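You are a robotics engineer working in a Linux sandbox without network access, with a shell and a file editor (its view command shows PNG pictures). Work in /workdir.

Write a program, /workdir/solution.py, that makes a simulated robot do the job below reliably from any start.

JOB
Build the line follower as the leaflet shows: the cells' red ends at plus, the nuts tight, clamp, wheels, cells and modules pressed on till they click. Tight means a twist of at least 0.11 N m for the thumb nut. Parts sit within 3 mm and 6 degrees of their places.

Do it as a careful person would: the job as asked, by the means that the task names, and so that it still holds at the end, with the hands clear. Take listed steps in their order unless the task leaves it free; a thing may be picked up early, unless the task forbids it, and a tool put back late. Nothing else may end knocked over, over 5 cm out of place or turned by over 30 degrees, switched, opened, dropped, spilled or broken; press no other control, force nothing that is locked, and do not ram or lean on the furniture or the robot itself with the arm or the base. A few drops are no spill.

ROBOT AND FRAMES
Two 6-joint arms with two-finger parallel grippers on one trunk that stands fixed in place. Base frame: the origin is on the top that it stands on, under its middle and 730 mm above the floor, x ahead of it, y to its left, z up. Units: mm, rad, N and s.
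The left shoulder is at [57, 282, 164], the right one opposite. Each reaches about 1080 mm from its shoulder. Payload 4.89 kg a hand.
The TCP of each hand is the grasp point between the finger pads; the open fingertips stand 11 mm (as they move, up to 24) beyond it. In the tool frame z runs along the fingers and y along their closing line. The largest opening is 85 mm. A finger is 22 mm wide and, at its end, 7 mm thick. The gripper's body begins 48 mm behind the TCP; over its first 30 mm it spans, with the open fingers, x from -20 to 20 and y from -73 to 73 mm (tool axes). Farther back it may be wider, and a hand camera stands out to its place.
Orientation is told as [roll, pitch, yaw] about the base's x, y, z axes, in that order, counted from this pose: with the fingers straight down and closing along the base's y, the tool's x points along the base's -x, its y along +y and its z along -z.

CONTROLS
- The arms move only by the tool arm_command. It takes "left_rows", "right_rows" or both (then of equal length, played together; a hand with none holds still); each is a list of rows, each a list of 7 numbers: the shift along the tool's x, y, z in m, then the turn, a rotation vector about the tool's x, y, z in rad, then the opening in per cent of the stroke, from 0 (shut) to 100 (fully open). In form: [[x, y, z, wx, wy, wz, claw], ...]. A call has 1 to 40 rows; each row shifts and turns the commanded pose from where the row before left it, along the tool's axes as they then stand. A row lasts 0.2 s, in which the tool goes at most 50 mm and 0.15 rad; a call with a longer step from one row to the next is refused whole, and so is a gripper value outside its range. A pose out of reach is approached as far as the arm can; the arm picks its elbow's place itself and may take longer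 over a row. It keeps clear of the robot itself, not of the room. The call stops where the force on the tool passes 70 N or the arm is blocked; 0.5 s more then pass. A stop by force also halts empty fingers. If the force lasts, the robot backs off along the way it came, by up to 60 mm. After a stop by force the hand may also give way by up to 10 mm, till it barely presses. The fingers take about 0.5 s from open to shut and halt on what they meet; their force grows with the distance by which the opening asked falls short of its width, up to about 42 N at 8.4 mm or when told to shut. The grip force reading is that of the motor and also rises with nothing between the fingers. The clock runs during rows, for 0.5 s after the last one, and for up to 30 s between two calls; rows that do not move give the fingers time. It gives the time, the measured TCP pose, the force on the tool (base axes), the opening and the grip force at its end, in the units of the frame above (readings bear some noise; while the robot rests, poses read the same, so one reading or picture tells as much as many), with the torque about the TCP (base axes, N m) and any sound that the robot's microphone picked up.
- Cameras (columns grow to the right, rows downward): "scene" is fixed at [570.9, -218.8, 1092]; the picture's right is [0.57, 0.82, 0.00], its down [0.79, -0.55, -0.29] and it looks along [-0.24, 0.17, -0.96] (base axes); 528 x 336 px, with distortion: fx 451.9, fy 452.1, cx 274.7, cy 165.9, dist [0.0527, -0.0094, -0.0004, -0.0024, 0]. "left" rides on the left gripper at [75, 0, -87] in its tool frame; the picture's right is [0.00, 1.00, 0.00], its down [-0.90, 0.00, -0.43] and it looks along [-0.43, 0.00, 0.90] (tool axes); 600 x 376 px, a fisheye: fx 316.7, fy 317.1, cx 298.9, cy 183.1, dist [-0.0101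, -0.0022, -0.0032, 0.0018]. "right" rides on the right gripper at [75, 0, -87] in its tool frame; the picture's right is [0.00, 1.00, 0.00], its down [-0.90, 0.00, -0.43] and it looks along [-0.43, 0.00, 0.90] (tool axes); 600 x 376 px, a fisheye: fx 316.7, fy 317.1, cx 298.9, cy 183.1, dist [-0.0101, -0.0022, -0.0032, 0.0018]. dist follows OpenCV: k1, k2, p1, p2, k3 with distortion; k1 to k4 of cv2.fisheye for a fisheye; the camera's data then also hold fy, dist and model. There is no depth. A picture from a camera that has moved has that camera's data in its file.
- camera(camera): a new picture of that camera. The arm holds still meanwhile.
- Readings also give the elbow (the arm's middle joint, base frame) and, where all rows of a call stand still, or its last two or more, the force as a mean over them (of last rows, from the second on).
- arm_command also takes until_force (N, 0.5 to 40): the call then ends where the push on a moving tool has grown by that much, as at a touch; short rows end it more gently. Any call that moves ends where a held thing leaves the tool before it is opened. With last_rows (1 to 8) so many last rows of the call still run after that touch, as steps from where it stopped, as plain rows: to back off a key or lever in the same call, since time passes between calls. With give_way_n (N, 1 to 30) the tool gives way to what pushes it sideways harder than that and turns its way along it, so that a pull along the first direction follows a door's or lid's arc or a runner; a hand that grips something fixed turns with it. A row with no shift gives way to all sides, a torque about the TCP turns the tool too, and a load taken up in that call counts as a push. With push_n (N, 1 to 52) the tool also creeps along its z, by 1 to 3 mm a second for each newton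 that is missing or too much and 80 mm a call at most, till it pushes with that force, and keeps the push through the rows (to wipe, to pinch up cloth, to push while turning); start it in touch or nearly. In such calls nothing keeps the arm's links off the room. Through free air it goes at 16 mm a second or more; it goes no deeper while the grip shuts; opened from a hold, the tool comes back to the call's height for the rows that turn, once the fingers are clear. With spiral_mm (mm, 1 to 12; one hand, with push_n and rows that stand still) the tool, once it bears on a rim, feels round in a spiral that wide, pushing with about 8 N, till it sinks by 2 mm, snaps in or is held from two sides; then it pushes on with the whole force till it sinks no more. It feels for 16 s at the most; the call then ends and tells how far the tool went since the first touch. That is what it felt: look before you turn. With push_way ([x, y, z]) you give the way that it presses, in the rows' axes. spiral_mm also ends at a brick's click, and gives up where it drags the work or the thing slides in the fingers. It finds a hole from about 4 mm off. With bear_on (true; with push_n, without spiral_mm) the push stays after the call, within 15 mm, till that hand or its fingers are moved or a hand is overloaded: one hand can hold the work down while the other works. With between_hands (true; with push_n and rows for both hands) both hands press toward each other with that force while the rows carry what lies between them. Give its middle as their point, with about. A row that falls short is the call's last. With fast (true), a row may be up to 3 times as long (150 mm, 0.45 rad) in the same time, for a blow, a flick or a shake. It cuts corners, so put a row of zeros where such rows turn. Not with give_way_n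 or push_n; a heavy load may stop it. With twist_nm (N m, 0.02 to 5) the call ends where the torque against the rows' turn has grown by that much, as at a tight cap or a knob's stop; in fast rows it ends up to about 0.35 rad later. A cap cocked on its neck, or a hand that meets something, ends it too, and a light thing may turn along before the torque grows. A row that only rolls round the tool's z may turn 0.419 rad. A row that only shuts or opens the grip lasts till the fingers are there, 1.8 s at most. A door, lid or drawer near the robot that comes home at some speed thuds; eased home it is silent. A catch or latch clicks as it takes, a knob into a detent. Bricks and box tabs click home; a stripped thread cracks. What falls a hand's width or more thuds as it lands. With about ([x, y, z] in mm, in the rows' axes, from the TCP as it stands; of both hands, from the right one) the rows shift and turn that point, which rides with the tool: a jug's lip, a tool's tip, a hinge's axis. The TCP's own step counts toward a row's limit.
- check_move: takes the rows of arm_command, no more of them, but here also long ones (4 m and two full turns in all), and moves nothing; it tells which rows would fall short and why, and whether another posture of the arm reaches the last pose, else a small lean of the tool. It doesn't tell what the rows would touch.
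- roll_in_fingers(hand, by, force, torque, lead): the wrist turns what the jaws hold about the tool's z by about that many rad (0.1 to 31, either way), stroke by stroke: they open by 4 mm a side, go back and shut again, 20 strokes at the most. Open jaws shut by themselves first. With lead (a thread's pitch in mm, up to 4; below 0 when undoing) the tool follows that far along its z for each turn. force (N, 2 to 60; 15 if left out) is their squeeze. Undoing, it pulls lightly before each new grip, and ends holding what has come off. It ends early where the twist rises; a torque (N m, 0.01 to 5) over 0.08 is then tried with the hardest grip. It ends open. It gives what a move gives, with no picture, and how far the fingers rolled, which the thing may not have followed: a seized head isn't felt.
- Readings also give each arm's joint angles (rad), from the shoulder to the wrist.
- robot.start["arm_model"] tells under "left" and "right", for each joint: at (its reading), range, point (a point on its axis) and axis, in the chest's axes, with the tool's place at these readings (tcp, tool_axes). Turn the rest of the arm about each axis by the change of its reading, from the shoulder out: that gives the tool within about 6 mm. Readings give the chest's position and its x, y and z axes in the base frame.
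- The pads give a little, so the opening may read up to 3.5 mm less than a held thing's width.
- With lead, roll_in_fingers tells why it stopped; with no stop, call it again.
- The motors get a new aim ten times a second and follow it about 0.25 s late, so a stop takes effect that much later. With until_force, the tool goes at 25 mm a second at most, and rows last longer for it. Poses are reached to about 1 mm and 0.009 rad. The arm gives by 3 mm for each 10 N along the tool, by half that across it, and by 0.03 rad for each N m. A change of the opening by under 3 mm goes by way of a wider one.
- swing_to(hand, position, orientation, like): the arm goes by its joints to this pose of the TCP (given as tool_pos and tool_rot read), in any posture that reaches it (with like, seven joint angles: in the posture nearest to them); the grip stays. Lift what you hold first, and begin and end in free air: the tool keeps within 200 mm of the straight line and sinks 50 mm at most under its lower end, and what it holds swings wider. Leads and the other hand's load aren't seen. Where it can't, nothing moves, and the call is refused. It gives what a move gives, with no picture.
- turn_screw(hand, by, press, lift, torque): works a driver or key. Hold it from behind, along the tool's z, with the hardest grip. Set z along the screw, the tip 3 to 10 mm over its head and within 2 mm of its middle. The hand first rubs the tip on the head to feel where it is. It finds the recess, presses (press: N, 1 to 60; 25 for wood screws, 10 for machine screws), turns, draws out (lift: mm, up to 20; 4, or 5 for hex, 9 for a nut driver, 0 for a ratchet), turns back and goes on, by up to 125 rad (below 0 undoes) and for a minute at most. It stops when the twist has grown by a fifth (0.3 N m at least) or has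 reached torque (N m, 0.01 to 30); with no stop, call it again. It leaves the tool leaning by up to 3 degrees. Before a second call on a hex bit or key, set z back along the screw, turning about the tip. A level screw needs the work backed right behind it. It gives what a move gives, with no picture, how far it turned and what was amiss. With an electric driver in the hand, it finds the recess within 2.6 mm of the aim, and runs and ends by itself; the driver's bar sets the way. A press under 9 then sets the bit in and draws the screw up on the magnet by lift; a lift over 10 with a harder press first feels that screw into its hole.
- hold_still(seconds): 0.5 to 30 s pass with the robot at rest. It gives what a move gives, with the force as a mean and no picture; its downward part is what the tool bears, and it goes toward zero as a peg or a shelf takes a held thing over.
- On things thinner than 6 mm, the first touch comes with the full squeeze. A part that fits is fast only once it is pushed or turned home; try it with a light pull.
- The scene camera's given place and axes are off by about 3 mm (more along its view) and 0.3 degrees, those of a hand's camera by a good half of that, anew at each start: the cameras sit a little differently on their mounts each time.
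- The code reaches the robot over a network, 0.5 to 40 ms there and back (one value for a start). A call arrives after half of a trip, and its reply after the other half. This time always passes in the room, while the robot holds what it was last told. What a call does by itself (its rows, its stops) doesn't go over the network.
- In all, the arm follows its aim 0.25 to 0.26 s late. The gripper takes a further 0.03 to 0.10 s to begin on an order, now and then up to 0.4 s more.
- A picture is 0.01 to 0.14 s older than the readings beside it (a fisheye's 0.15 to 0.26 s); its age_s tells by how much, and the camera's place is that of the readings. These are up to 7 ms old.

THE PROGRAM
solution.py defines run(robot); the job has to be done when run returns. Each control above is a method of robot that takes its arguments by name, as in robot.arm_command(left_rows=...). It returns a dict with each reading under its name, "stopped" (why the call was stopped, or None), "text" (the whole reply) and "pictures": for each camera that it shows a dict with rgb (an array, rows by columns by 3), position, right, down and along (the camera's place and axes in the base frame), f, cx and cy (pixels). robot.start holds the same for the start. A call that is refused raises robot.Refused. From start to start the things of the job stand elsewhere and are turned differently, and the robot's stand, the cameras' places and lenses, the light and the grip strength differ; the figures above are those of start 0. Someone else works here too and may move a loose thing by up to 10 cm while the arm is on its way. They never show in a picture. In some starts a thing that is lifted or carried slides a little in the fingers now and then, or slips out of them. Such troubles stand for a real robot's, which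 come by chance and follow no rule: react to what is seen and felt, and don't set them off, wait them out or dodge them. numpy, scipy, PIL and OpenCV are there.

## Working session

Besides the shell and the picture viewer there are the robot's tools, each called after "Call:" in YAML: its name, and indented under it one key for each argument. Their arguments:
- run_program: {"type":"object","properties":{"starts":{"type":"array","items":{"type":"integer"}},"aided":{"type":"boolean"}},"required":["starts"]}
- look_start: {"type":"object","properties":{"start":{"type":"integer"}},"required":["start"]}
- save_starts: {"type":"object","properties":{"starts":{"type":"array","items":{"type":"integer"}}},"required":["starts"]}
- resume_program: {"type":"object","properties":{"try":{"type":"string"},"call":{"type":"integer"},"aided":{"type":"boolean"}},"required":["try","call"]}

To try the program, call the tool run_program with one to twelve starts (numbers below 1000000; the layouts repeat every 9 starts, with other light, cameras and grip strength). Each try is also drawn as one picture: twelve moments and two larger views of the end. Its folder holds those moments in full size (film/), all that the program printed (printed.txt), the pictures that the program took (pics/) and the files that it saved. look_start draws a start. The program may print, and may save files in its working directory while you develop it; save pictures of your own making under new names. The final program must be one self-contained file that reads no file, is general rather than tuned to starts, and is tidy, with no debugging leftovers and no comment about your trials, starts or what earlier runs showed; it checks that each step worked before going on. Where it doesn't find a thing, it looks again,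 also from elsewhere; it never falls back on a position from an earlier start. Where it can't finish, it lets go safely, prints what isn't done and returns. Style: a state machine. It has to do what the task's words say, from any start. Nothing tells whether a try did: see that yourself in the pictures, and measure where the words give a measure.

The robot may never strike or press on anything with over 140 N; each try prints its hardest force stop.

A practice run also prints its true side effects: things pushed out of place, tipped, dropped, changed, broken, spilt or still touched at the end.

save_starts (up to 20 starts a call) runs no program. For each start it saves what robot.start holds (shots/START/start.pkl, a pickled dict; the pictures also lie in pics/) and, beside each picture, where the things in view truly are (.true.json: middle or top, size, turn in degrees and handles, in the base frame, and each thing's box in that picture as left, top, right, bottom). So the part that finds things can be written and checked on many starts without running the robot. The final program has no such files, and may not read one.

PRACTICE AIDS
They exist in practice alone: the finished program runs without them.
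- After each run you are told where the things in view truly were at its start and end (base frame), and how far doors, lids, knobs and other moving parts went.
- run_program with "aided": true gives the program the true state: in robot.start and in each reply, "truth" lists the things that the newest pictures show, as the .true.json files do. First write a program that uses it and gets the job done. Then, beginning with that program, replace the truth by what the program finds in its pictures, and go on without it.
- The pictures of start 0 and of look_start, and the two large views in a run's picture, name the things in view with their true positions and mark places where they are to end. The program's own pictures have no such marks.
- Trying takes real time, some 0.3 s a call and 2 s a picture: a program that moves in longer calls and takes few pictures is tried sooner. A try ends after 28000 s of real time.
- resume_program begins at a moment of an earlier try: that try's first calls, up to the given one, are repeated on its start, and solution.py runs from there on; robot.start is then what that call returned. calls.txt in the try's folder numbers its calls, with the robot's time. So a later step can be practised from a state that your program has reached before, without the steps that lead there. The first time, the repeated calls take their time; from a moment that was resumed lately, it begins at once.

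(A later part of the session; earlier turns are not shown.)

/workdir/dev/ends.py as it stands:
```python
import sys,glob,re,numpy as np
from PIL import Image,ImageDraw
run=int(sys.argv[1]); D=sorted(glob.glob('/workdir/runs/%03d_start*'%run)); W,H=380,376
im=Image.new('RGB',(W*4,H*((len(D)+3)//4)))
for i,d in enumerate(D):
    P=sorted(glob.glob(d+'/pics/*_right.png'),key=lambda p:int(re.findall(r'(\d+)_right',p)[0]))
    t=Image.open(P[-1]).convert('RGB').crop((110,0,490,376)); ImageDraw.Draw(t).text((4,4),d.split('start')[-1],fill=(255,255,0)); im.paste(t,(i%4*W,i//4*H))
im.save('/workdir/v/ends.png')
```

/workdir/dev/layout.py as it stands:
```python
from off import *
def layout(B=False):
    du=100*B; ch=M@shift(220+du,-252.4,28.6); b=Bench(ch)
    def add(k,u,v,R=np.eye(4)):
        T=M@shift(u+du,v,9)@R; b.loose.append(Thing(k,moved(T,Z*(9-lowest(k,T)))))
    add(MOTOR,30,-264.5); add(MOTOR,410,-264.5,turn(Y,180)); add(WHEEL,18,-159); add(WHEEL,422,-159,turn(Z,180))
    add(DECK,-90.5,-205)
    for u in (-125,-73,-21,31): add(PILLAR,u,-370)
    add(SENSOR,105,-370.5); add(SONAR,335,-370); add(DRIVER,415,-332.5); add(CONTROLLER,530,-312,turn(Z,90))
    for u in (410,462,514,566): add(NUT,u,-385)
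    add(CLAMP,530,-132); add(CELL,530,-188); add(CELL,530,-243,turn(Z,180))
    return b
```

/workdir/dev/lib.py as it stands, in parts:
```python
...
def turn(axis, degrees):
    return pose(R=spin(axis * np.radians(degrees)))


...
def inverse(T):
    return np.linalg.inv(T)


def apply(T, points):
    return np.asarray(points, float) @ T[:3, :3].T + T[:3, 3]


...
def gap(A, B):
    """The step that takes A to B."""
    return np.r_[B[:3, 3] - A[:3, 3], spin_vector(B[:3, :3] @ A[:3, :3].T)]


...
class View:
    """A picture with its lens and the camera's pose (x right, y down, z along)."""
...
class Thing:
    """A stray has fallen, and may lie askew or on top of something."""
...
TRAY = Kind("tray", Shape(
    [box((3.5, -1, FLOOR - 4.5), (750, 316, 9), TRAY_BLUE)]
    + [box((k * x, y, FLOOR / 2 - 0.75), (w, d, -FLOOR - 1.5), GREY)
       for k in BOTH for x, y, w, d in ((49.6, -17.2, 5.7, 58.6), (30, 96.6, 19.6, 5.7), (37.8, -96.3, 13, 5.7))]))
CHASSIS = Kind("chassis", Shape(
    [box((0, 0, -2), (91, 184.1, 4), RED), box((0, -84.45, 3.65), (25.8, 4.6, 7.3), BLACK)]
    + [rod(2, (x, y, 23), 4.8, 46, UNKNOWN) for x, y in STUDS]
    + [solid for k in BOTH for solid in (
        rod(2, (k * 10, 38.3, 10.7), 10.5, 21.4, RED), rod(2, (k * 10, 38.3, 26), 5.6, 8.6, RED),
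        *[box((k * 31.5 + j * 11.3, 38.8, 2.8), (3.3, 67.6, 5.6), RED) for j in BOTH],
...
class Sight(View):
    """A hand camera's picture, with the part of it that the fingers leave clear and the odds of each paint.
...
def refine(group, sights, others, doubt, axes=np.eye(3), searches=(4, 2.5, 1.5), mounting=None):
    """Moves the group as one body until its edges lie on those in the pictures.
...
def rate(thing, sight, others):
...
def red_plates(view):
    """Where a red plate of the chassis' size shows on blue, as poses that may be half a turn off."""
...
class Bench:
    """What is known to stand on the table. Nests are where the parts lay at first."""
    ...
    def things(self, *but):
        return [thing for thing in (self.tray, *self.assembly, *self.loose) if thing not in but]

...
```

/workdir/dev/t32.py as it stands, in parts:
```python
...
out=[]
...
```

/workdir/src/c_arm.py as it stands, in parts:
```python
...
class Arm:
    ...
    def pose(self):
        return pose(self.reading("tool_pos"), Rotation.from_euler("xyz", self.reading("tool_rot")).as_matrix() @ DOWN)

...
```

Call:
run_program:
  starts: [651156,5160,21161,58162,112163,205164,333169,471168,520171,699171,782173,915173]

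```text
start 651156: the program ran to its end; ended at 1201 s after 705 calls; force stops 0; side effects: none; picture: runs/048_start651156/film.png
truly, at the start (base frame, mm): drive motor middle [203.0, -171.0, 20.0], turned 135.0 degrees; drive motor middle [482.0, 108.0, 20.0], turned 135.0 degrees; top deck middle [81.0, -209.0, 17.0], turned 45.0 degrees; deck pillar middle [173.0, -350.0, 27.0], turned 45.0 degrees; deck pillar middle [210.0, -313.0, 27.0], turned 45.0 degrees; deck pillar middle [247.0, -276.0, 27.0], turned 45.0 degrees; deck pillar middle [284.0, -240.0, 27.0], turned 45.0 degrees; motor clamp middle [468.0, 281.0, 14.0], turned 45.0 degrees; drive wheel middle [125.0, -100.0, 37.0], turned 135.0 degrees; drive wheel middle [411.0, 186.0, 37.0], turned 135.0 degrees; robot cell middle [508.0, 242.0, 18.0], turned 45.0 degrees; robot cell middle [547.0, 203.0, 18.0], turned -135.0 degrees; line sensor middle [336.0, -187.0, 15.0], turned 45.0 degrees; thumb nut middle [562.0, 18.0, 16.0], turned 45.0 degrees; thumb nut middle [599.0, 54.0, 16.0], turned 45.0 degrees; thumb nut middle [636.0, 91.0, 16.0], turned 45.0 degrees
truly, at the end (base frame, mm): drive motor middle [279.0, -24.0, 39.0], turned 135.0 degrees; drive motor middle [335.0, 32.0, 39.0], turned 135.0 degrees; top deck middle [328.0, -18.0, 71.0], turned 45.0 degrees; deck pillar middle [405.0, -45.0, 46.0], turned 67.0 degrees; deck pillar middle [357.0, -93.0, 46.0], turned 23.0 degrees; motor clamp middle [307.0, 4.0, 56.0], turned 45.0 degrees; drive wheel middle [253.0, -22.0, 39.0], turned 135.0 degrees; drive wheel middle [333.0, 58.0, 39.0], turned 135.0 degrees; robot cell middle [344.0, -33.0, 39.0], turned 46.0 degrees; robot cell middle [366.0,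 -55.0, 40.0], turned 46.0 degrees; line sensor middle [398.0, -86.0, 34.0], turned 46.0 degrees; thumb nut middle [357.0, -94.0, 75.0], turned 31.0 degrees; thumb nut middle [252.0, 10.0, 75.0], turned 45.0 degrees; thumb nut middle [405.0, -45.0, 75.0], turned 17.0 degrees; thumb nut middle [300.0, 59.0, 75.0], turned 43.0 degrees; robot controller middle [328.0, -18.0, 79.0], turned 45.0 degrees
The line follower is built.

start 5160: the program ran to its end; ended at 1138 s after 666 calls; force stops 0; side effects: none; picture: runs/048_start5160/film.png
truly, at the start (base frame, mm): drive motor middle [203.0, -171.0, 20.0], turned 135.0 degrees; drive motor middle [482.0, 108.0, 20.0], turned 135.0 degrees; top deck middle [81.0, -209.0, 17.0], turned 45.0 degrees; deck pillar middle [173.0, -350.0, 27.0], turned 45.0 degrees; deck pillar middle [210.0, -313.0, 27.0], turned 45.0 degrees; deck pillar middle [247.0, -276.0, 27.0], turned 45.0 degrees; deck pillar middle [284.0, -240.0, 27.0], turned 45.0 degrees; motor clamp middle [468.0, 281.0, 14.0], turned 45.0 degrees; drive wheel middle [125.0, -100.0, 37.0], turned 135.0 degrees; drive wheel middle [411.0, 186.0, 37.0], turned 135.0 degrees; robot cell middle [508.0, 242.0, 18.0], turned 45.0 degrees; robot cell middle [547.0, 203.0, 18.0], turned -135.0 degrees; line sensor middle [336.0, -187.0, 15.0], turned 45.0 degrees; thumb nut middle [562.0, 18.0, 16.0], turned 45.0 degrees; thumb nut middle [599.0, 54.0, 16.0], turned 45.0 degrees; thumb nut middle [636.0, 91.0, 16.0], turned 45.0 degrees
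truly, at the end (base frame, mm): drive motor middle [279.0, -24.0, 39.0], turned 135.0 degrees; drive motor middle [335.0, 32.0, 39.0], turned 135.0 degrees; top deck middle [329.0, -18.0, 71.0], turned 45.0 degrees; deck pillar middle [404.0, -46.0, 46.0], turned 50.0 degrees; deck pillar middle [356.0, -94.0, 46.0], turned 23.0 degrees; motor clamp middle [307.0, 4.0, 56.0], turned 44.0 degrees; drive wheel middle [253.0, -22.0, 39.0], turned 135.0 degrees; drive wheel middle [333.0, 58.0, 39.0], turned 135.0 degrees; robot cell middle [344.0, -33.0, 40.0], turned 45.0 degrees; robot cell middle [366.0, -55.0, 39.0], turned 45.0 degrees; line sensor middle [397.0, -87.0, 34.0], turned 45.0 degrees; thumb nut middle [300.0, 59.0, 75.0], turned 27.0 degrees; thumb nut middle [252.0, 11.0, 75.0], turned 37.0 degrees; thumb nut middle [356.0, -94.0, 75.0], turned 9.0 degrees; thumb nut middle [405.0, -46.0, 75.0], turned 21.0 degrees; robot controller middle [329.0, -18.0, 79.0], turned 45.0 degrees
The line follower is built.

start 21161: the program ran to its end; ended at 1199 s after 677 calls; force stops 0; side effects: none; picture: runs/048_start21161/film.png
truly, at the start (base frame, mm): drive motor middle [274.0, -100.0, 20.0], turned 135.0 degrees; drive motor middle [553.0, 179.0, 20.0], turned 135.0 degrees; top deck middle [152.0, -138.0, 17.0], turned 45.0 degrees; deck pillar middle [244.0, -279.0, 27.0], turned 45.0 degrees; deck pillar middle [281.0, -243.0, 27.0], turned 45.0 degrees; deck pillar middle [317.0, -206.0, 27.0], turned 45.0 degrees; deck pillar middle [354.0, -169.0, 27.0], turned 45.0 degrees; motor clamp middle [539.0, 352.0, 14.0], turned 45.0 degrees; drive wheel middle [196.0, -30.0, 37.0], turned 135.0 degrees; drive wheel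 middle [482.0, 257.0, 37.0], turned 135.0 degrees; robot cell middle [578.0, 313.0, 18.0], turned 45.0 degrees; robot cell middle [617.0, 274.0, 18.0], turned -135.0 degrees; line sensor middle [407.0, -117.0, 15.0], turned 45.0 degrees; thumb nut middle [633.0, 88.0, 16.0], turned 45.0 degrees; thumb nut middle [670.0, 125.0, 16.0], turned 45.0 degrees; thumb nut middle [706.0, 162.0, 16.0], turned 45.0 degrees
truly, at the end (base frame, mm): drive motor middle [350.0, 47.0, 39.0], turned 135.0 degrees; drive motor middle [406.0, 103.0, 39.0], turned 135.0 degrees; top deck middle [399.0, 53.0, 71.0], turned 45.0 degrees; deck pillar middle [476.0, 25.0, 46.0], turned 51.0 degrees; deck pillar middle [428.0, -23.0, 46.0], turned 65.0 degrees; deck pillar middle [372.0, 129.0, 46.0], turned 45.0 degrees; deck pillar middle [323.0, 81.0, 46.0], turned 73.0 degrees; motor clamp middle [378.0, 74.0, 56.0], turned 45.0 degrees; drive wheel middle [324.0, 49.0, 39.0], turned 135.0 degrees; drive wheel middle [404.0, 129.0, 39.0], turned 135.0 degrees; robot cell middle [415.0, 38.0, 39.0], turned 45.0 degrees; robot cell middle [437.0, 16.0, 39.0], turned 46.0 degrees; line sensor middle [469.0, -16.0, 34.0], turned 45.0 degrees; thumb nut middle [371.0, 130.0, 75.0], turned 41.0 degrees; thumb nut middle [323.0, 81.0, 75.0], turned 89.0 degrees; thumb nut middle [476.0, 25.0, 75.0], turned 25.0 degrees
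carry: the motor slipped out
grasp: the fingers met something at the thumb nut
The line follower is built.

start 58162: the program ran to its end; ended at 1115 s after 640 calls; force stops 0; side effects: none; picture: runs/048_start58162/film.png
truly, at the start (base frame, mm): drive motor middle [203.0, -171.0, 20.0], turned 135.0 degrees; drive motor middle [482.0, 108.0, 20.0], turned 135.0 degrees; top deck middle [81.0, -209.0, 17.0], turned 45.0 degrees; deck pillar middle [173.0, -350.0, 27.0], turned 45.0 degrees; deck pillar middle [210.0, -313.0, 27.0], turned 45.0 degrees; deck pillar middle [247.0, -276.0, 27.0], turned 45.0 degrees; deck pillar middle [284.0, -240.0, 27.0], turned 45.0 degrees; motor clamp middle [468.0, 281.0, 14.0], turned 45.0 degrees; drive wheel middle [125.0, -100.0, 37.0], turned 135.0 degrees; drive wheel middle [411.0, 186.0, 37.0], turned 135.0 degrees; robot cell middle [508.0, 242.0, 18.0], turned 45.0 degrees; robot cell middle [547.0, 203.0, 18.0], turned -135.0 degrees; line sensor middle [336.0, -187.0, 15.0], turned 45.0 degrees; thumb nut middle [562.0, 18.0, 16.0], turned 45.0 degrees; thumb nut middle [599.0, 54.0, 16.0], turned 45.0 degrees; thumb nut middle [636.0, 91.0, 16.0], turned 45.0 degrees
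truly, at the end (base frame, mm): drive motor middle [278.0, -24.0, 39.0], turned 135.0 degrees; drive motor middle [334.0, 32.0, 39.0], turned 135.0 degrees; top deck middle [327.0, -17.0, 71.0], turned 45.0 degrees; deck pillar middle [404.0, -45.0, 46.0], turned 68.0 degrees; deck pillar middle [356.0, -94.0, 46.0], turned 28.0 degrees; deck pillar middle [299.0, 59.0, 46.0], turned -159.0 degrees; motor clamp middle [307.0, 4.0, 56.0], turned 45.0 degrees; drive wheel middle [253.0, -22.0, 39.0], turned 135.0 degrees; drive wheel middle [332.0, 58.0, 39.0], turned 135.0 degrees; robot cell middle [344.0, -33.0, 39.0], turned 46.0 degrees; robot cell middle [366.0, -55.0, 39.0], turned 45.0 degrees; line sensor middle [398.0, -87.0, 34.0], turned 45.0 degrees; thumb nut middle [300.0, 59.0, 75.0], turned 30.0 degrees; thumb nut middle [252.0, 11.0, 75.0], turned 42.0 degrees; thumb nut middle [357.0, -94.0, 75.0], turned -2.0 degrees; thumb nut middle [405.0, -46.0, 75.0], turned 6.0 degrees
carry: the cell slipped out
The line follower is built.

start 112163: the program ran to its end; ended at 1099 s after 628 calls; force stops 0; side effects: none; picture: runs/048_start112163/film.png
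truly, at the start (base frame, mm): drive motor middle [274.0, -100.0, 20.0], turned 135.0 degrees; drive motor middle [553.0, 179.0, 20.0], turned 135.0 degrees; top deck middle [152.0, -138.0, 17.0], turned 45.0 degrees; deck pillar middle [244.0, -279.0, 27.0], turned 45.0 degrees; deck pillar middle [281.0, -243.0, 27.0], turned 45.0 degrees; deck pillar middle [317.0, -206.0, 27.0], turned 45.0 degrees; deck pillar middle [354.0, -169.0, 27.0], turned 45.0 degrees; motor clamp middle [539.0, 352.0, 14.0], turned 45.0 degrees; drive wheel middle [196.0, -30.0, 37.0], turned 135.0 degrees; drive wheel middle [482.0, 257.0, 37.0], turned 135.0 degrees; robot cell middle [578.0, 313.0, 18.0], turned 45.0 degrees; robot cell middle [617.0, 274.0, 18.0], turned -135.0 degrees; line sensor middle [407.0, -117.0, 15.0], turned 45.0 degrees; thumb nut middle [633.0, 88.0, 16.0], turned 45.0 degrees; thumb nut middle [670.0, 125.0, 16.0], turned 45.0 degrees; thumb nut middle [706.0, 162.0, 16.0], turned 45.0 degrees
truly, at the end (base frame, mm): drive motor middle [349.0, 46.0, 39.0], turned 135.0 degrees; drive motor middle [405.0, 103.0, 39.0], turned 135.0 degrees; top deck middle [399.0, 52.0, 71.0], turned 45.0 degrees; deck pillar middle [475.0, 25.0, 46.0], turned 51.0 degrees; deck pillar middle [427.0, -24.0, 46.0], turned 45.0 degrees; deck pillar middle [370.0, 129.0, 46.0], turned 40.0 degrees; motor clamp middle [378.0, 74.0, 56.0], turned 45.0 degrees; drive wheel middle [324.0, 48.0, 39.0], turned 135.0 degrees; drive wheel middle [403.0, 128.0, 39.0], turned 135.0 degrees; robot cell middle [415.0, 37.0, 39.0], turned 45.0 degrees; robot cell middle [437.0, 16.0, 39.0], turned 45.0 degrees; line sensor middle [469.0, -16.0, 34.0], turned 45.0 degrees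; thumb nut middle [323.0, 81.0, 75.0], turned 39.0 degrees; thumb nut middle [370.0, 129.0, 75.0], turned 36.0 degrees; thumb nut middle [476.0, 25.0, 75.0], turned 12.0 degrees; thumb nut middle [428.0, -23.0, 75.0], turned 19.0 degrees
grasp: the motor is not between the fingers
The line follower is built.

start 205164: the program ran to its end; ended at 1150 s after 670 calls; force stops 0; side effects: none; picture: runs/048_start205164/film.png
truly, at the start (base frame, mm): drive motor middle [203.0, -171.0, 20.0], turned 135.0 degrees; drive motor middle [482.0, 108.0, 20.0], turned 135.0 degrees; top deck middle [81.0, -209.0, 17.0], turned 45.0 degrees; deck pillar middle [173.0, -350.0, 27.0], turned 45.0 degrees; deck pillar middle [210.0, -313.0, 27.0], turned 45.0 degrees; deck pillar middle [247.0, -276.0, 27.0], turned 45.0 degrees; deck pillar middle [284.0, -240.0, 27.0], turned 45.0 degrees; motor clamp middle [468.0, 281.0, 14.0], turned 45.0 degrees; drive wheel middle [125.0, -100.0, 37.0], turned 135.0 degrees; drive wheel middle [411.0, 186.0, 37.0], turned 135.0 degrees; robot cell middle [508.0, 242.0, 18.0], turned 45.0 degrees; robot cell middle [547.0, 203.0, 18.0], turned -135.0 degrees; line sensor middle [336.0, -187.0, 15.0], turned 45.0 degrees; thumb nut middle [562.0, 18.0, 16.0], turned 45.0 degrees; thumb nut middle [599.0, 54.0, 16.0], turned 45.0 degrees; thumb nut middle [636.0, 91.0, 16.0], turned 45.0 degrees
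truly, at the end (base frame, mm): drive motor middle [279.0, -24.0, 39.0], turned 136.0 degrees; drive motor middle [334.0, 32.0, 39.0], turned 135.0 degrees; top deck middle [328.0, -18.0, 71.0], turned 45.0 degrees; deck pillar middle [405.0, -46.0, 46.0], turned 72.0 degrees; deck pillar middle [357.0, -94.0, 46.0], turned 26.0 degrees; motor clamp middle [307.0, 3.0, 56.0], turned 45.0 degrees; drive wheel middle [253.0, -23.0, 39.0], turned 136.0 degrees; drive wheel middle [332.0, 58.0, 39.0], turned 136.0 degrees; robot cell middle [344.0, -33.0, 39.0], turned 45.0 degrees; robot cell middle [366.0, -55.0, 39.0], turned 46.0 degrees; line sensor middle [398.0, -86.0, 34.0], turned 46.0 degrees; thumb nut middle [252.0, 10.0, 75.0], turned 41.0 degrees; thumb nut middle [405.0, -45.0, 75.0], turned 19.0 degrees; thumb nut middle [300.0, 58.0, 75.0], turned 59.0 degrees; thumb nut middle [357.0, -94.0, 75.0], turned 23.0 degrees; robot controller middle [328.0, -18.0, 79.0], turned 45.0 degrees
The line follower is built.

start 333169: the program ran to its end; ended at 1076 s after 615 calls; force stops 0; side effects: none; picture: runs/048_start333169/film.png
truly, at the start (base frame, mm): drive motor middle [203.0, -171.0, 20.0], turned 135.0 degrees; drive motor middle [482.0, 108.0, 20.0], turned 135.0 degrees; top deck middle [81.0, -209.0, 17.0], turned 45.0 degrees; deck pillar middle [173.0, -350.0, 27.0], turned 45.0 degrees; deck pillar middle [210.0, -313.0, 27.0], turned 45.0 degrees; deck pillar middle [247.0, -276.0, 27.0], turned 45.0 degrees; deck pillar middle [284.0, -240.0, 27.0], turned 45.0 degrees; motor clamp middle [468.0, 281.0, 14.0], turned 45.0 degrees; drive wheel middle [125.0, -100.0, 37.0], turned 135.0 degrees; drive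 wheel middle [411.0, 186.0, 37.0], turned 135.0 degrees; robot cell middle [508.0, 242.0, 18.0], turned 45.0 degrees; robot cell middle [547.0, 203.0, 18.0], turned -135.0 degrees; line sensor middle [336.0, -187.0, 15.0], turned 45.0 degrees; thumb nut middle [562.0, 18.0, 16.0], turned 45.0 degrees; thumb nut middle [599.0, 54.0, 16.0], turned 45.0 degrees; thumb nut middle [636.0, 91.0, 16.0], turned 45.0 degrees
truly, at the end (base frame, mm): drive motor middle [279.0, -25.0, 39.0], turned 136.0 degrees; drive motor middle [334.0, 32.0, 39.0], turned 136.0 degrees; top deck middle [329.0, -19.0, 71.0], turned 45.0 degrees; deck pillar middle [405.0, -46.0, 46.0], turned 67.0 degrees; deck pillar middle [358.0, -94.0, 46.0], turned 23.0 degrees; motor clamp middle [307.0, 3.0, 56.0], turned 45.0 degrees; drive wheel middle [253.0, -23.0, 39.0], turned 135.0 degrees; drive wheel middle [332.0, 57.0, 39.0], turned 136.0 degrees; robot cell middle [344.0, -33.0, 39.0], turned 46.0 degrees; robot cell middle [366.0, -55.0, 40.0], turned 46.0 degrees; line sensor middle [398.0, -87.0, 34.0], turned 45.0 degrees; thumb nut middle [357.0, -94.0, 75.0], turned 9.0 degrees; thumb nut middle [300.0, 58.0, 75.0], turned 37.0 degrees; thumb nut middle [405.0, -46.0, 75.0], turned 18.0 degrees; thumb nut middle [252.0, 10.0, 75.0], turned 28.0 degrees; robot controller middle [329.0, -19.0, 79.0], turned 46.0 degrees
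The line follower is built.

start 471168: the program ran to its end; ended at 1283 s after 774 calls; force stops 0; side effects: none; picture: runs/048_start471168/film.png
truly, at the start (base frame, mm): drive motor middle [203.0, -171.0, 20.0], turned 135.0 degrees; drive motor middle [482.0, 108.0, 20.0], turned 135.0 degrees; top deck middle [81.0, -209.0, 17.0], turned 45.0 degrees; deck pillar middle [173.0, -350.0, 27.0], turned 45.0 degrees; deck pillar middle [210.0, -313.0, 27.0], turned 45.0 degrees; deck pillar middle [247.0, -276.0, 27.0], turned 45.0 degrees; deck pillar middle [284.0, -240.0, 27.0], turned 45.0 degrees; motor clamp middle [468.0, 281.0, 14.0], turned 45.0 degrees; drive wheel middle [125.0, -100.0, 37.0], turned 135.0 degrees; drive wheel middle [411.0, 186.0, 37.0], turned 135.0 degrees; robot cell middle [508.0, 242.0, 18.0], turned 45.0 degrees; robot cell middle [547.0, 203.0, 18.0], turned -135.0 degrees; line sensor middle [336.0, -187.0, 15.0], turned 45.0 degrees; thumb nut middle [562.0, 18.0, 16.0], turned 45.0 degrees; thumb nut middle [599.0, 54.0, 16.0], turned 45.0 degrees; thumb nut middle [636.0, 91.0, 16.0], turned 45.0 degrees
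truly, at the end (base frame, mm): drive motor middle [279.0, -25.0, 39.0], turned 136.0 degrees; drive motor middle [334.0, 32.0, 39.0], turned 136.0 degrees; top deck middle [329.0, -18.0, 71.0], turned 46.0 degrees; deck pillar middle [405.0, -45.0, 46.0], turned 69.0 degrees; deck pillar middle [358.0, -94.0, 46.0], turned 23.0 degrees; deck pillar middle [299.0, 58.0, 46.0], turned -174.0 degrees; motor clamp middle [307.0, 3.0, 56.0], turned 45.0 degrees; drive wheel middle [253.0, -23.0, 39.0], turned 136.0 degrees; drive wheel middle [332.0, 57.0, 39.0], turned 136.0 degrees; robot cell middle [344.0, -33.0, 40.0], turned 45.0 degrees; robot cell middle [367.0, -55.0, 40.0], turned 45.0 degrees; line sensor middle [399.0, -86.0, 34.0], turned 46.0 degrees; thumb nut middle [252.0, 10.0, 75.0], turned 40.0 degrees; thumb nut middle [405.0, -45.0, 75.0], turned 8.0 degrees; thumb nut middle [300.0, 58.0, 75.0], turned 26.0 degrees; thumb nut middle [358.0, -94.0, 75.0], turned 2.0 degrees
carry: the cell slipped out
carry: the controller slipped out
The line follower is built.

start 520171: the program ran to its end; ended at 1148 s after 662 calls; force stops 0; side effects: none; picture: runs/048_start520171/film.png
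truly, at the start (base frame, mm): drive motor middle [203.0, -171.0, 20.0], turned 135.0 degrees; drive motor middle [482.0, 108.0, 20.0], turned 135.0 degrees; top deck middle [81.0, -209.0, 17.0], turned 45.0 degrees; deck pillar middle [173.0, -350.0, 27.0], turned 45.0 degrees; deck pillar middle [210.0, -313.0, 27.0], turned 45.0 degrees; deck pillar middle [247.0, -276.0, 27.0], turned 45.0 degrees; deck pillar middle [284.0, -240.0, 27.0], turned 45.0 degrees; motor clamp middle [468.0, 281.0, 14.0], turned 45.0 degrees; drive wheel middle [125.0, -100.0, 37.0], turned 135.0 degrees; drive wheel middle [411.0, 186.0, 37.0], turned 135.0 degrees; robot cell middle [508.0, 242.0, 18.0], turned 45.0 degrees; robot cell middle [547.0, 203.0, 18.0], turned -135.0 degrees; line sensor middle [336.0, -187.0, 15.0], turned 45.0 degrees; thumb nut middle [562.0, 18.0, 16.0], turned 45.0 degrees; thumb nut middle [599.0, 54.0, 16.0], turned 45.0 degrees; thumb nut middle [636.0, 91.0, 16.0], turned 45.0 degrees
truly, at the end (base frame, mm): drive motor middle [279.0, -24.0, 39.0], turned 135.0 degrees; drive motor middle [335.0, 31.0, 39.0], turned 135.0 degrees; top deck middle [328.0, -18.0, 71.0], turned 45.0 degrees; deck pillar middle [405.0, -47.0, 46.0], turned 70.0 degrees; deck pillar middle [357.0, -94.0, 46.0], turned 27.0 degrees; motor clamp middle [308.0, 3.0, 56.0], turned 45.0 degrees; drive wheel middle [253.0, -22.0, 39.0], turned 135.0 degrees; drive wheel middle [333.0, 57.0, 39.0], turned 135.0 degrees; robot cell middle [344.0, -34.0, 40.0], turned 45.0 degrees; robot cell middle [366.0, -56.0, 39.0], turned 45.0 degrees; line sensor middle [398.0, -87.0, 34.0], turned 45.0 degrees; thumb nut middle [357.0, -94.0, 75.0], turned 20.0 degrees;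 thumb nut middle [300.0, 58.0, 75.0], turned 24.0 degrees; thumb nut middle [252.0, 10.0, 75.0], turned 34.0 degrees; thumb nut middle [405.0, -46.0, 75.0], turned 22.0 degrees; robot controller middle [328.0, -18.0, 79.0], turned 45.0 degrees
calibrate: the chassis could not be measured
grasp: the controller is not between the fingers
The line follower is built.

start 699171: the program ran to its end; ended at 1194 s after 691 calls; force stops 0; side effects: none; picture: runs/048_start699171/film.png
truly, at the start (base frame, mm): drive motor middle [203.0, -171.0, 20.0], turned 135.0 degrees; drive motor middle [482.0, 108.0, 20.0], turned 135.0 degrees; top deck middle [81.0, -209.0, 17.0], turned 45.0 degrees; deck pillar middle [173.0, -350.0, 27.0], turned 45.0 degrees; deck pillar middle [210.0, -313.0, 27.0], turned 45.0 degrees; deck pillar middle [247.0, -276.0, 27.0], turned 45.0 degrees; deck pillar middle [284.0, -240.0, 27.0], turned 45.0 degrees; motor clamp middle [468.0, 281.0, 14.0], turned 45.0 degrees; drive wheel middle [125.0, -100.0, 37.0], turned 135.0 degrees; drive wheel middle [411.0, 186.0, 37.0], turned 135.0 degrees; robot cell middle [508.0, 242.0, 18.0], turned 45.0 degrees; robot cell middle [547.0, 203.0, 18.0], turned -135.0 degrees; line sensor middle [336.0, -187.0, 15.0], turned 45.0 degrees; thumb nut middle [562.0, 18.0, 16.0], turned 45.0 degrees; thumb nut middle [599.0, 54.0, 16.0], turned 45.0 degrees; thumb nut middle [636.0, 91.0, 16.0], turned 45.0 degrees
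truly, at the end (base frame, mm): drive motor middle [280.0, -25.0, 39.0], turned 135.0 degrees; drive motor middle [335.0, 31.0, 39.0], turned 135.0 degrees; top deck middle [329.0, -18.0, 71.0], turned 46.0 degrees; deck pillar middle [406.0, -45.0, 46.0], turned 65.0 degrees; deck pillar middle [358.0, -94.0, 46.0], turned 22.0 degrees; motor clamp middle [308.0, 3.0, 56.0], turned 45.0 degrees; drive wheel middle [254.0, -23.0, 39.0], turned 135.0 degrees; drive wheel middle [334.0, 57.0, 39.0], turned 135.0 degrees; robot cell middle [345.0, -33.0, 39.0], turned 45.0 degrees; robot cell middle [367.0, -55.0, 39.0], turned 45.0 degrees; line sensor middle [399.0, -87.0, 34.0], turned 45.0 degrees; thumb nut middle [358.0, -94.0, 75.0], turned 6.0 degrees; thumb nut middle [406.0, -46.0, 75.0], turned 11.0 degrees; thumb nut middle [253.0, 10.0, 75.0], turned 40.0 degrees; thumb nut middle [301.0, 58.0, 75.0], turned 22.0 degrees; robot controller middle [329.0, -18.0, 79.0], turned 46.0 degrees
carry: the motor has slid too far in the fingers
grasp: the cell slipped out
The line follower is built.

start 782173: the program ran to its end; ended at 1293 s after 774 calls; force stops 0; side effects: none; picture: runs/048_start782173/film.png
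truly, at the start (base frame, mm): drive motor middle [203.0, -171.0, 20.0], turned 135.0 degrees; drive motor middle [482.0, 108.0, 20.0], turned 135.0 degrees; top deck middle [81.0, -209.0, 17.0], turned 45.0 degrees; deck pillar middle [173.0, -350.0, 27.0], turned 45.0 degrees; deck pillar middle [210.0, -313.0, 27.0], turned 45.0 degrees; deck pillar middle [247.0, -276.0, 27.0], turned 45.0 degrees; deck pillar middle [284.0, -240.0, 27.0], turned 45.0 degrees; motor clamp middle [468.0, 281.0, 14.0], turned 45.0 degrees; drive wheel middle [125.0, -100.0, 37.0], turned 135.0 degrees; drive wheel middle [411.0, 186.0, 37.0], turned 135.0 degrees; robot cell middle [508.0, 242.0, 18.0], turned 45.0 degrees; robot cell middle [547.0, 203.0, 18.0], turned -135.0 degrees; line sensor middle [336.0, -187.0, 15.0], turned 45.0 degrees; thumb nut middle [562.0, 18.0, 16.0], turned 45.0 degrees; thumb nut middle [599.0, 54.0, 16.0], turned 45.0 degrees; thumb nut middle [636.0, 91.0, 16.0], turned 45.0 degrees
truly, at the end (base frame, mm): drive motor middle [279.0, -25.0, 39.0], turned 135.0 degrees; drive motor middle [334.0, 32.0, 39.0], turned 135.0 degrees; top deck middle [328.0, -19.0, 71.0], turned 45.0 degrees; deck pillar middle [405.0, -46.0, 46.0], turned 68.0 degrees; deck pillar middle [357.0, -95.0, 46.0], turned 23.0 degrees; motor clamp middle [307.0, 3.0, 56.0], turned 46.0 degrees; drive wheel middle [253.0, -23.0, 39.0], turned 135.0 degrees; drive wheel middle [332.0, 58.0, 39.0], turned 135.0 degrees; robot cell middle [344.0, -33.0, 40.0], turned 46.0 degrees; robot cell middle [366.0, -55.0, 39.0], turned 46.0 degrees; line sensor middle [398.0, -87.0, 34.0], turned 45.0 degrees; thumb nut middle [299.0, 58.0, 75.0], turned 35.0 degrees; thumb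 nut middle [252.0, 10.0, 75.0], turned 42.0 degrees; thumb nut middle [357.0, -94.0, 75.0], turned 8.0 degrees; thumb nut middle [405.0, -46.0, 75.0], turned 18.0 degrees; robot controller middle [328.0, -19.0, 79.0], turned 46.0 degrees
calibrate: the chassis could not be measured
carry: the motor slipped out
grasp: the cell slipped out
The line follower is built.

start 915173: the program ran to its end; ended at 1163 s after 687 calls; force stops 0; side effects: none; picture: runs/048_start915173/film.png
truly, at the start (base frame, mm): drive motor middle [203.0, -171.0, 20.0], turned 135.0 degrees; drive motor middle [482.0, 108.0, 20.0], turned 135.0 degrees; top deck middle [81.0, -209.0, 17.0], turned 45.0 degrees; deck pillar middle [173.0, -350.0, 27.0], turned 45.0 degrees; deck pillar middle [210.0, -313.0, 27.0], turned 45.0 degrees; deck pillar middle [247.0, -276.0, 27.0], turned 45.0 degrees; deck pillar middle [284.0, -240.0, 27.0], turned 45.0 degrees; motor clamp middle [468.0, 281.0, 14.0], turned 45.0 degrees; drive wheel middle [125.0, -100.0, 37.0], turned 135.0 degrees; drive wheel middle [411.0, 186.0, 37.0], turned 135.0 degrees; robot cell middle [508.0, 242.0, 18.0], turned 45.0 degrees; robot cell middle [547.0, 203.0, 18.0], turned -135.0 degrees; line sensor middle [336.0, -187.0, 15.0], turned 45.0 degrees; thumb nut middle [562.0, 18.0, 16.0], turned 45.0 degrees; thumb nut middle [599.0, 54.0, 16.0], turned 45.0 degrees; thumb nut middle [636.0, 91.0, 16.0], turned 45.0 degrees
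truly, at the end (base frame, mm): drive motor middle [279.0, -24.0, 39.0], turned 135.0 degrees; drive motor middle [335.0, 32.0, 39.0], turned 135.0 degrees; top deck middle [328.0, -17.0, 71.0], turned 45.0 degrees; deck pillar middle [404.0, -46.0, 46.0], turned 66.0 degrees; deck pillar middle [356.0, -94.0, 46.0], turned 22.0 degrees; motor clamp middle [307.0, 4.0, 56.0], turned 44.0 degrees; drive wheel middle [253.0, -22.0, 39.0], turned 134.0 degrees; drive wheel middle [334.0, 58.0, 39.0], turned 135.0 degrees; robot cell middle [344.0, -33.0, 39.0], turned 44.0 degrees; robot cell middle [366.0, -55.0, 39.0], turned 44.0 degrees; line sensor middle [397.0, -87.0, 34.0], turned 45.0 degrees; thumb nut middle [356.0, -94.0, 75.0], turned 11.0 degrees; thumb nut middle [252.0, 11.0, 75.0], turned 40.0 degrees; thumb nut middle [301.0, 59.0, 75.0], turned 39.0 degrees; thumb nut middle [405.0, -46.0, 75.0], turned 25.0 degrees; robot controller middle [328.0, -17.0, 79.0], turned 44.0 degrees
The line follower is built.
```

```bash
cd /workdir; python dev/ends.py 48; cmp solution.py dev/solution_v5.py; for s in 520171 782173; do ls runs/048_start$s/pics | grep png | head -16 | tr '\n' ' '; echo; done; python - <<'E'
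import glob,cv2,numpy as np
rows=[]
for s in (520171,782173):
    fs=sorted(glob.glob(f'/workdir/runs/048_start{s}/pics/*right.png'))[:16]
    ims=[cv2.resize(cv2.imread(f),(225,141)) for f in fs]
    rows+= [np.hstack(ims[:8]),np.hstack(ims[8:16])]
cv2.imwrite('/workdir/v/calib48.png',np.vstack(rows))
E
grep -l "could not be measured" runs/*/printed.txt
```

```text
000_left.png 000_right.png 000_scene.png 002_scene.png 006_right.png 010_right.png 013_right.png 017_right.png 020_right.png 024_right.png 027_right.png 030_right.png 031_scene.png 034_right.png 038_right.png 041_right.png 
000_left.png 000_right.png 000_scene.png 002_scene.png 006_right.png 009_right.png 013_right.png 017_right.png 020_right.png 024_right.png 027_right.png 030_right.png 031_scene.png 034_right.png 038_right.png 041_right.png 
runs/016_start1/printed.txt
runs/016_start2/printed.txt
runs/048_start520171/printed.txt
runs/048_start782173/printed.txt
```

View /workdir/v/ends.png

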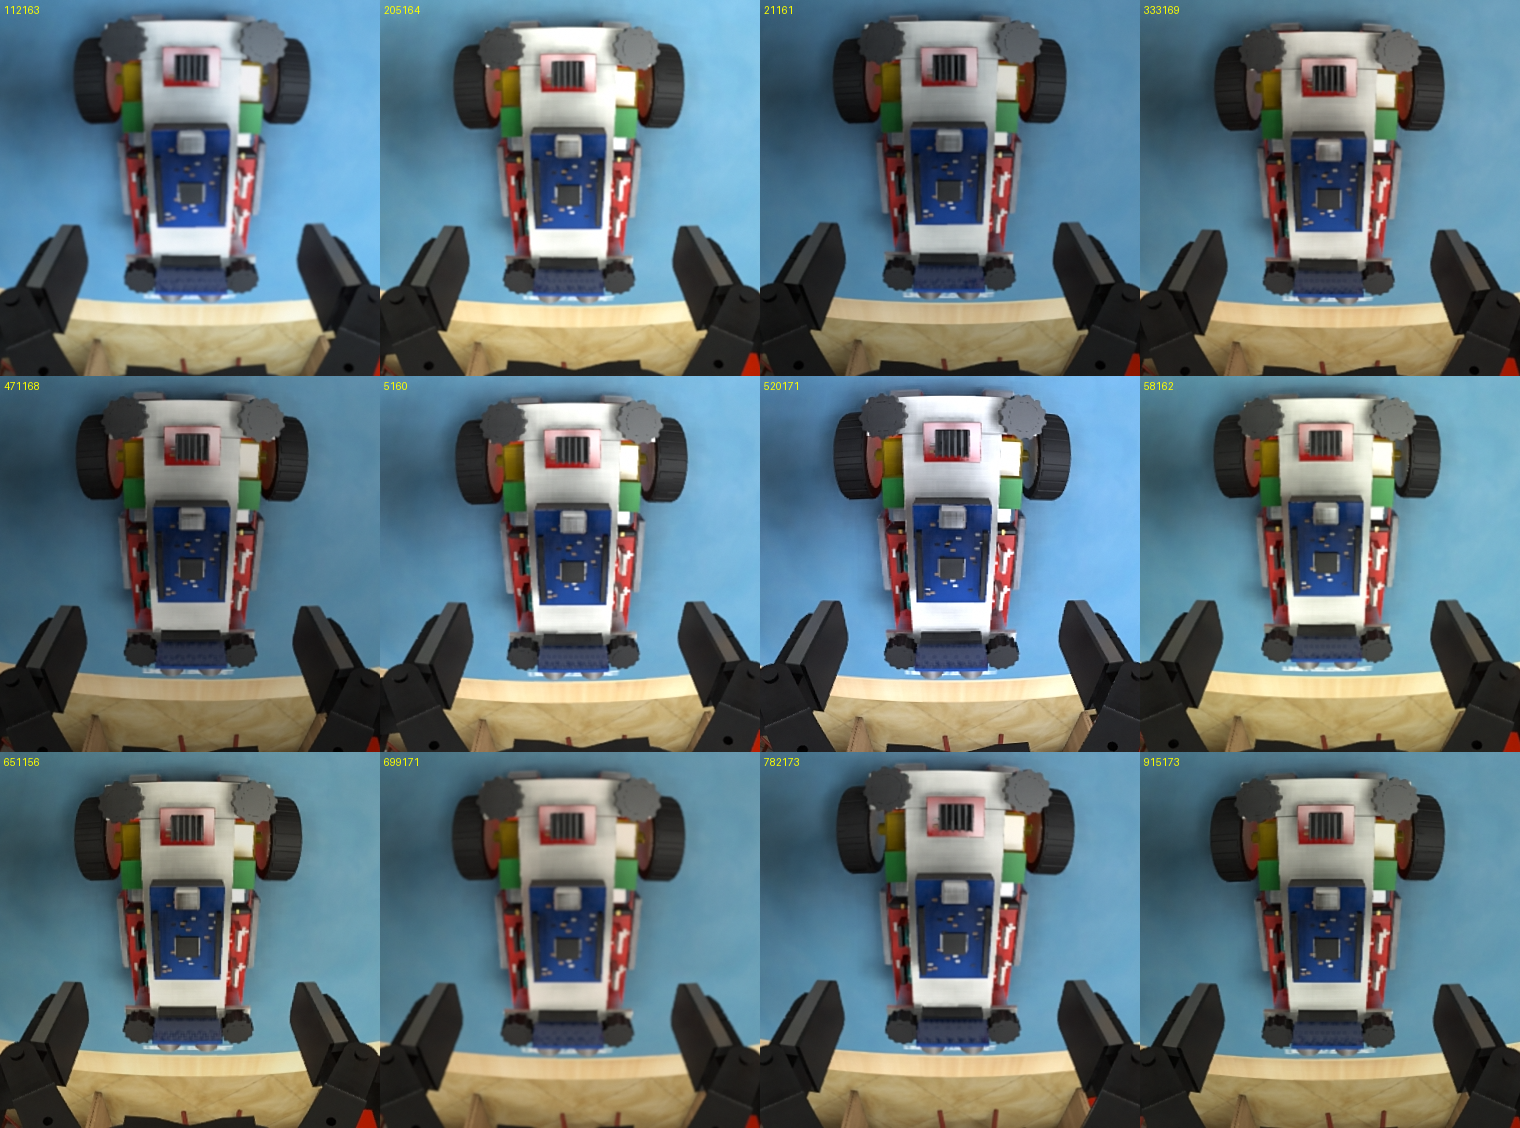

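View /workdir/v/calib48.png

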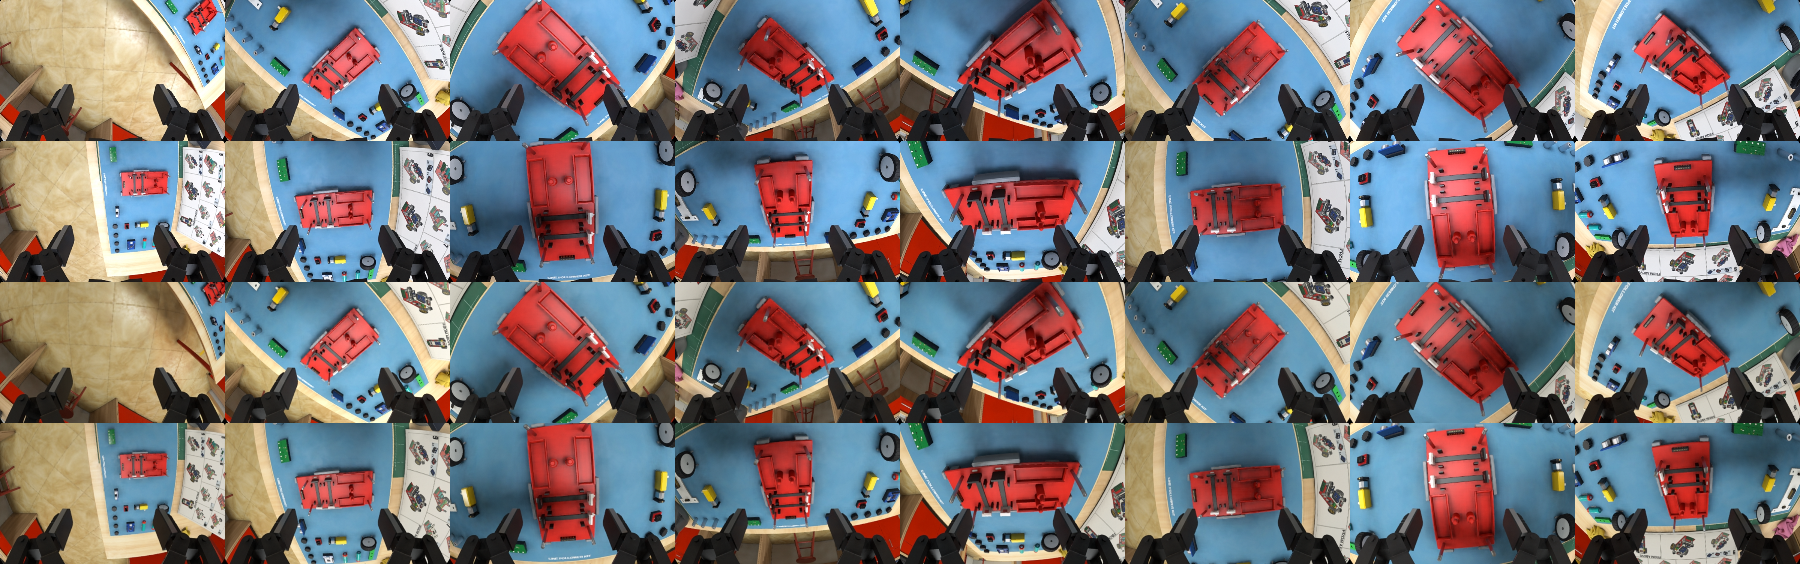

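```bash
cd /workdir/dev; cat > t93.py <<'E'
exec(open('t57.py').read().split('cases=[')[0])
import json,glob,multiprocessing as mp
from PIL import Image
def load(f):
    d=json.load(open(f)); d['rgb']=np.array(Image.open(f[:-5]+'.png').convert('RGB')); return d
def one(s):
    D=f'/workdir/runs/048_start{s}/pics/'; fs=sorted(glob.glob(D+'*right.json')); out=[]; mount=CT
    for k0 in ((1,9) if s in (520171,782173) else (1,)):
        guess=red_plates(View(load(D+'002_scene.json' if k0==1 else fs[8])))[0]
        b=Bench(guess@turn(Z,180*(apply(inverse(guess),np.array([653,-282,272.]))[1]>0)))
        def sight(f):
            d=load(f); return Sight(d,View(d).pose@inverse(CT),85,mount,b.things())
        sg=sight(fs[k0]); rated=[]
        for place,h in itertools.product([guess]+red_plates(sg)[:1],(0,180)):
            c=Thing(CHASSIS,place@turn(Z,h)); refine([c],[sg],[],(20,20,5,.002,.002,10),searches=(12,8,5,3,1.5)); rated.append((rate(c,sg,[Thing(TRAY,c.pose)]),c))
        r,c=max(rated,key=lambda p:p[0].gain*p[0].edges); b.tray.pose=b.chassis.pose=c.pose
        yaw=lambda T:round(np.degrees(np.arctan2(T[1,0],T[0,0])))
        sights=[sight(f) for f in fs[k0+1:k0+7]]
        mount=refine([b.chassis],sights,[b.tray],(10,10,10,.002,.002,5),searches=(6,4,2.5,1.5),mounting=mount); b.tray.pose=b.chassis.pose
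        e=[rate(b.chassis,x,[b.tray]).edges for x in sights]
        out.append(f'{s} first {[(yaw(c.pose),round(r.gain),round(float(r.edges),2)) for r,c in rated]} fit {np.round(b.chassis.place,1)} {yaw(b.chassis.pose)} mount {np.round(gap(CT,mount)*[1,1,1,57,57,57],1)} edges {np.round(e,2)} med {np.median(e):.2f}')
    return '\n'.join(out)
with mp.Pool(2) as p:
    for r in p.imap(one,(520171,782173,5160,699171,112163,915173)): print(r,flush=True)
E
OMP_NUM_THREADS=1 OPENBLAS_NUM_THREADS=1 timeout 60 python t93.py
```

```text
520171 first [(45, 48316, 0.92), (-135, 35555, 0.24), (45, 48532, 0.92), (-135, 37485, 0.2)] fit [333.7 -23.1  29.1] 45 mount [-2.6 -2.2  2.1 -0.1 -0.2 -0.1] edges [0.88 0.88 0.88 0.87 0.93 0.9 ] med 0.88
520171 first [(45, 46265, 0.93), (-135, 36576, 0.19), (45, 46268, 0.93), (-135, 36136, 0.19)] fit [333.6 -23.   28.4] 45 mount [-2.8 -2.2  2.6 -0.1 -0.2 -0.2] edges [0.87 0.93 0.91 0.87 0.87 0.91] med 0.89
782173 first [(45, 51012, 0.94), (-135, 39617, 0.17), (45, 50907, 0.93), (-135, 39635, 0.18)] fit [333.8 -23.   28.6] 45 mount [-2.1 -1.4  5.1 -0.2 -0.5 -0.4] edges [0.88 0.87 0.87 0.85 0.93 0.9 ] med 0.87
782173 first [(45, 46625, 0.89), (-135, 37454, 0.21), (45, 46617, 0.89), (-135, 37548, 0.2)] fit [333.8 -23.   28.6] 45 mount [-2.3 -1.1  4.9 -0.1 -0.4 -0.1] edges [0.88 0.89 0.86 0.85 0.87 0.89] med 0.87
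5160 first [(45, 48620, 0.91), (-135, 37474, 0.18), (45, 48611, 0.91), (-135, 37434, 0.19)] fit [335.  -22.2  28.5] 45 mount [-0.3 -2.1 -0.5 -0.1 -0.1  0.6] edges [0.87 0.9  0.88 0.88 0.91 0.9 ] med 0.89
699171 first [(45, 49464, 0.84), (-135, 39184, 0.17), (45, 49345, 0.84), (-135, 39195, 0.17)] fit [333.8 -22.6  28.9] 45 mount [ 0.5  0.9  2.3 -0.1 -0.3 -0. ] edges [0.85 0.84 0.86 0.82 0.88 0.89] med 0.85
112163 first [(45, 49836, 0.85), (-135, 39274, 0.17), (45, 49851, 0.85), (-135, 39277, 0.16)] fit [404.4  47.4  28.5] 45 mount [-2.  -1.5  1.5 -0.2 -0.3  0.2] edges [0.85 0.86 0.85 0.82 0.89 0.89] med 0.86
915173 first [(45, 47627, 0.91), (-135, 38239, 0.18), (45, 47632, 0.91), (-135, 37955, 0.18)] fit [335.2 -22.2  28.7] 45 mount [ 0.1  0.1  2.7 -0.1 -0.2  0. ] edges [0.87 0.86 0.88 0.85 0.93 0.93] med 0.87
```

Call:
save_starts:
  starts: [520171,782173,5160]

```text
shots/520171: start.pkl, pics/000_scene.true.json, pics/000_right.true.json, pics/000_left.true.json
shots/782173: start.pkl, pics/000_scene.true.json, pics/000_right.true.json, pics/000_left.true.json
shots/5160: start.pkl, pics/000_scene.true.json, pics/000_right.true.json, pics/000_left.true.json
```

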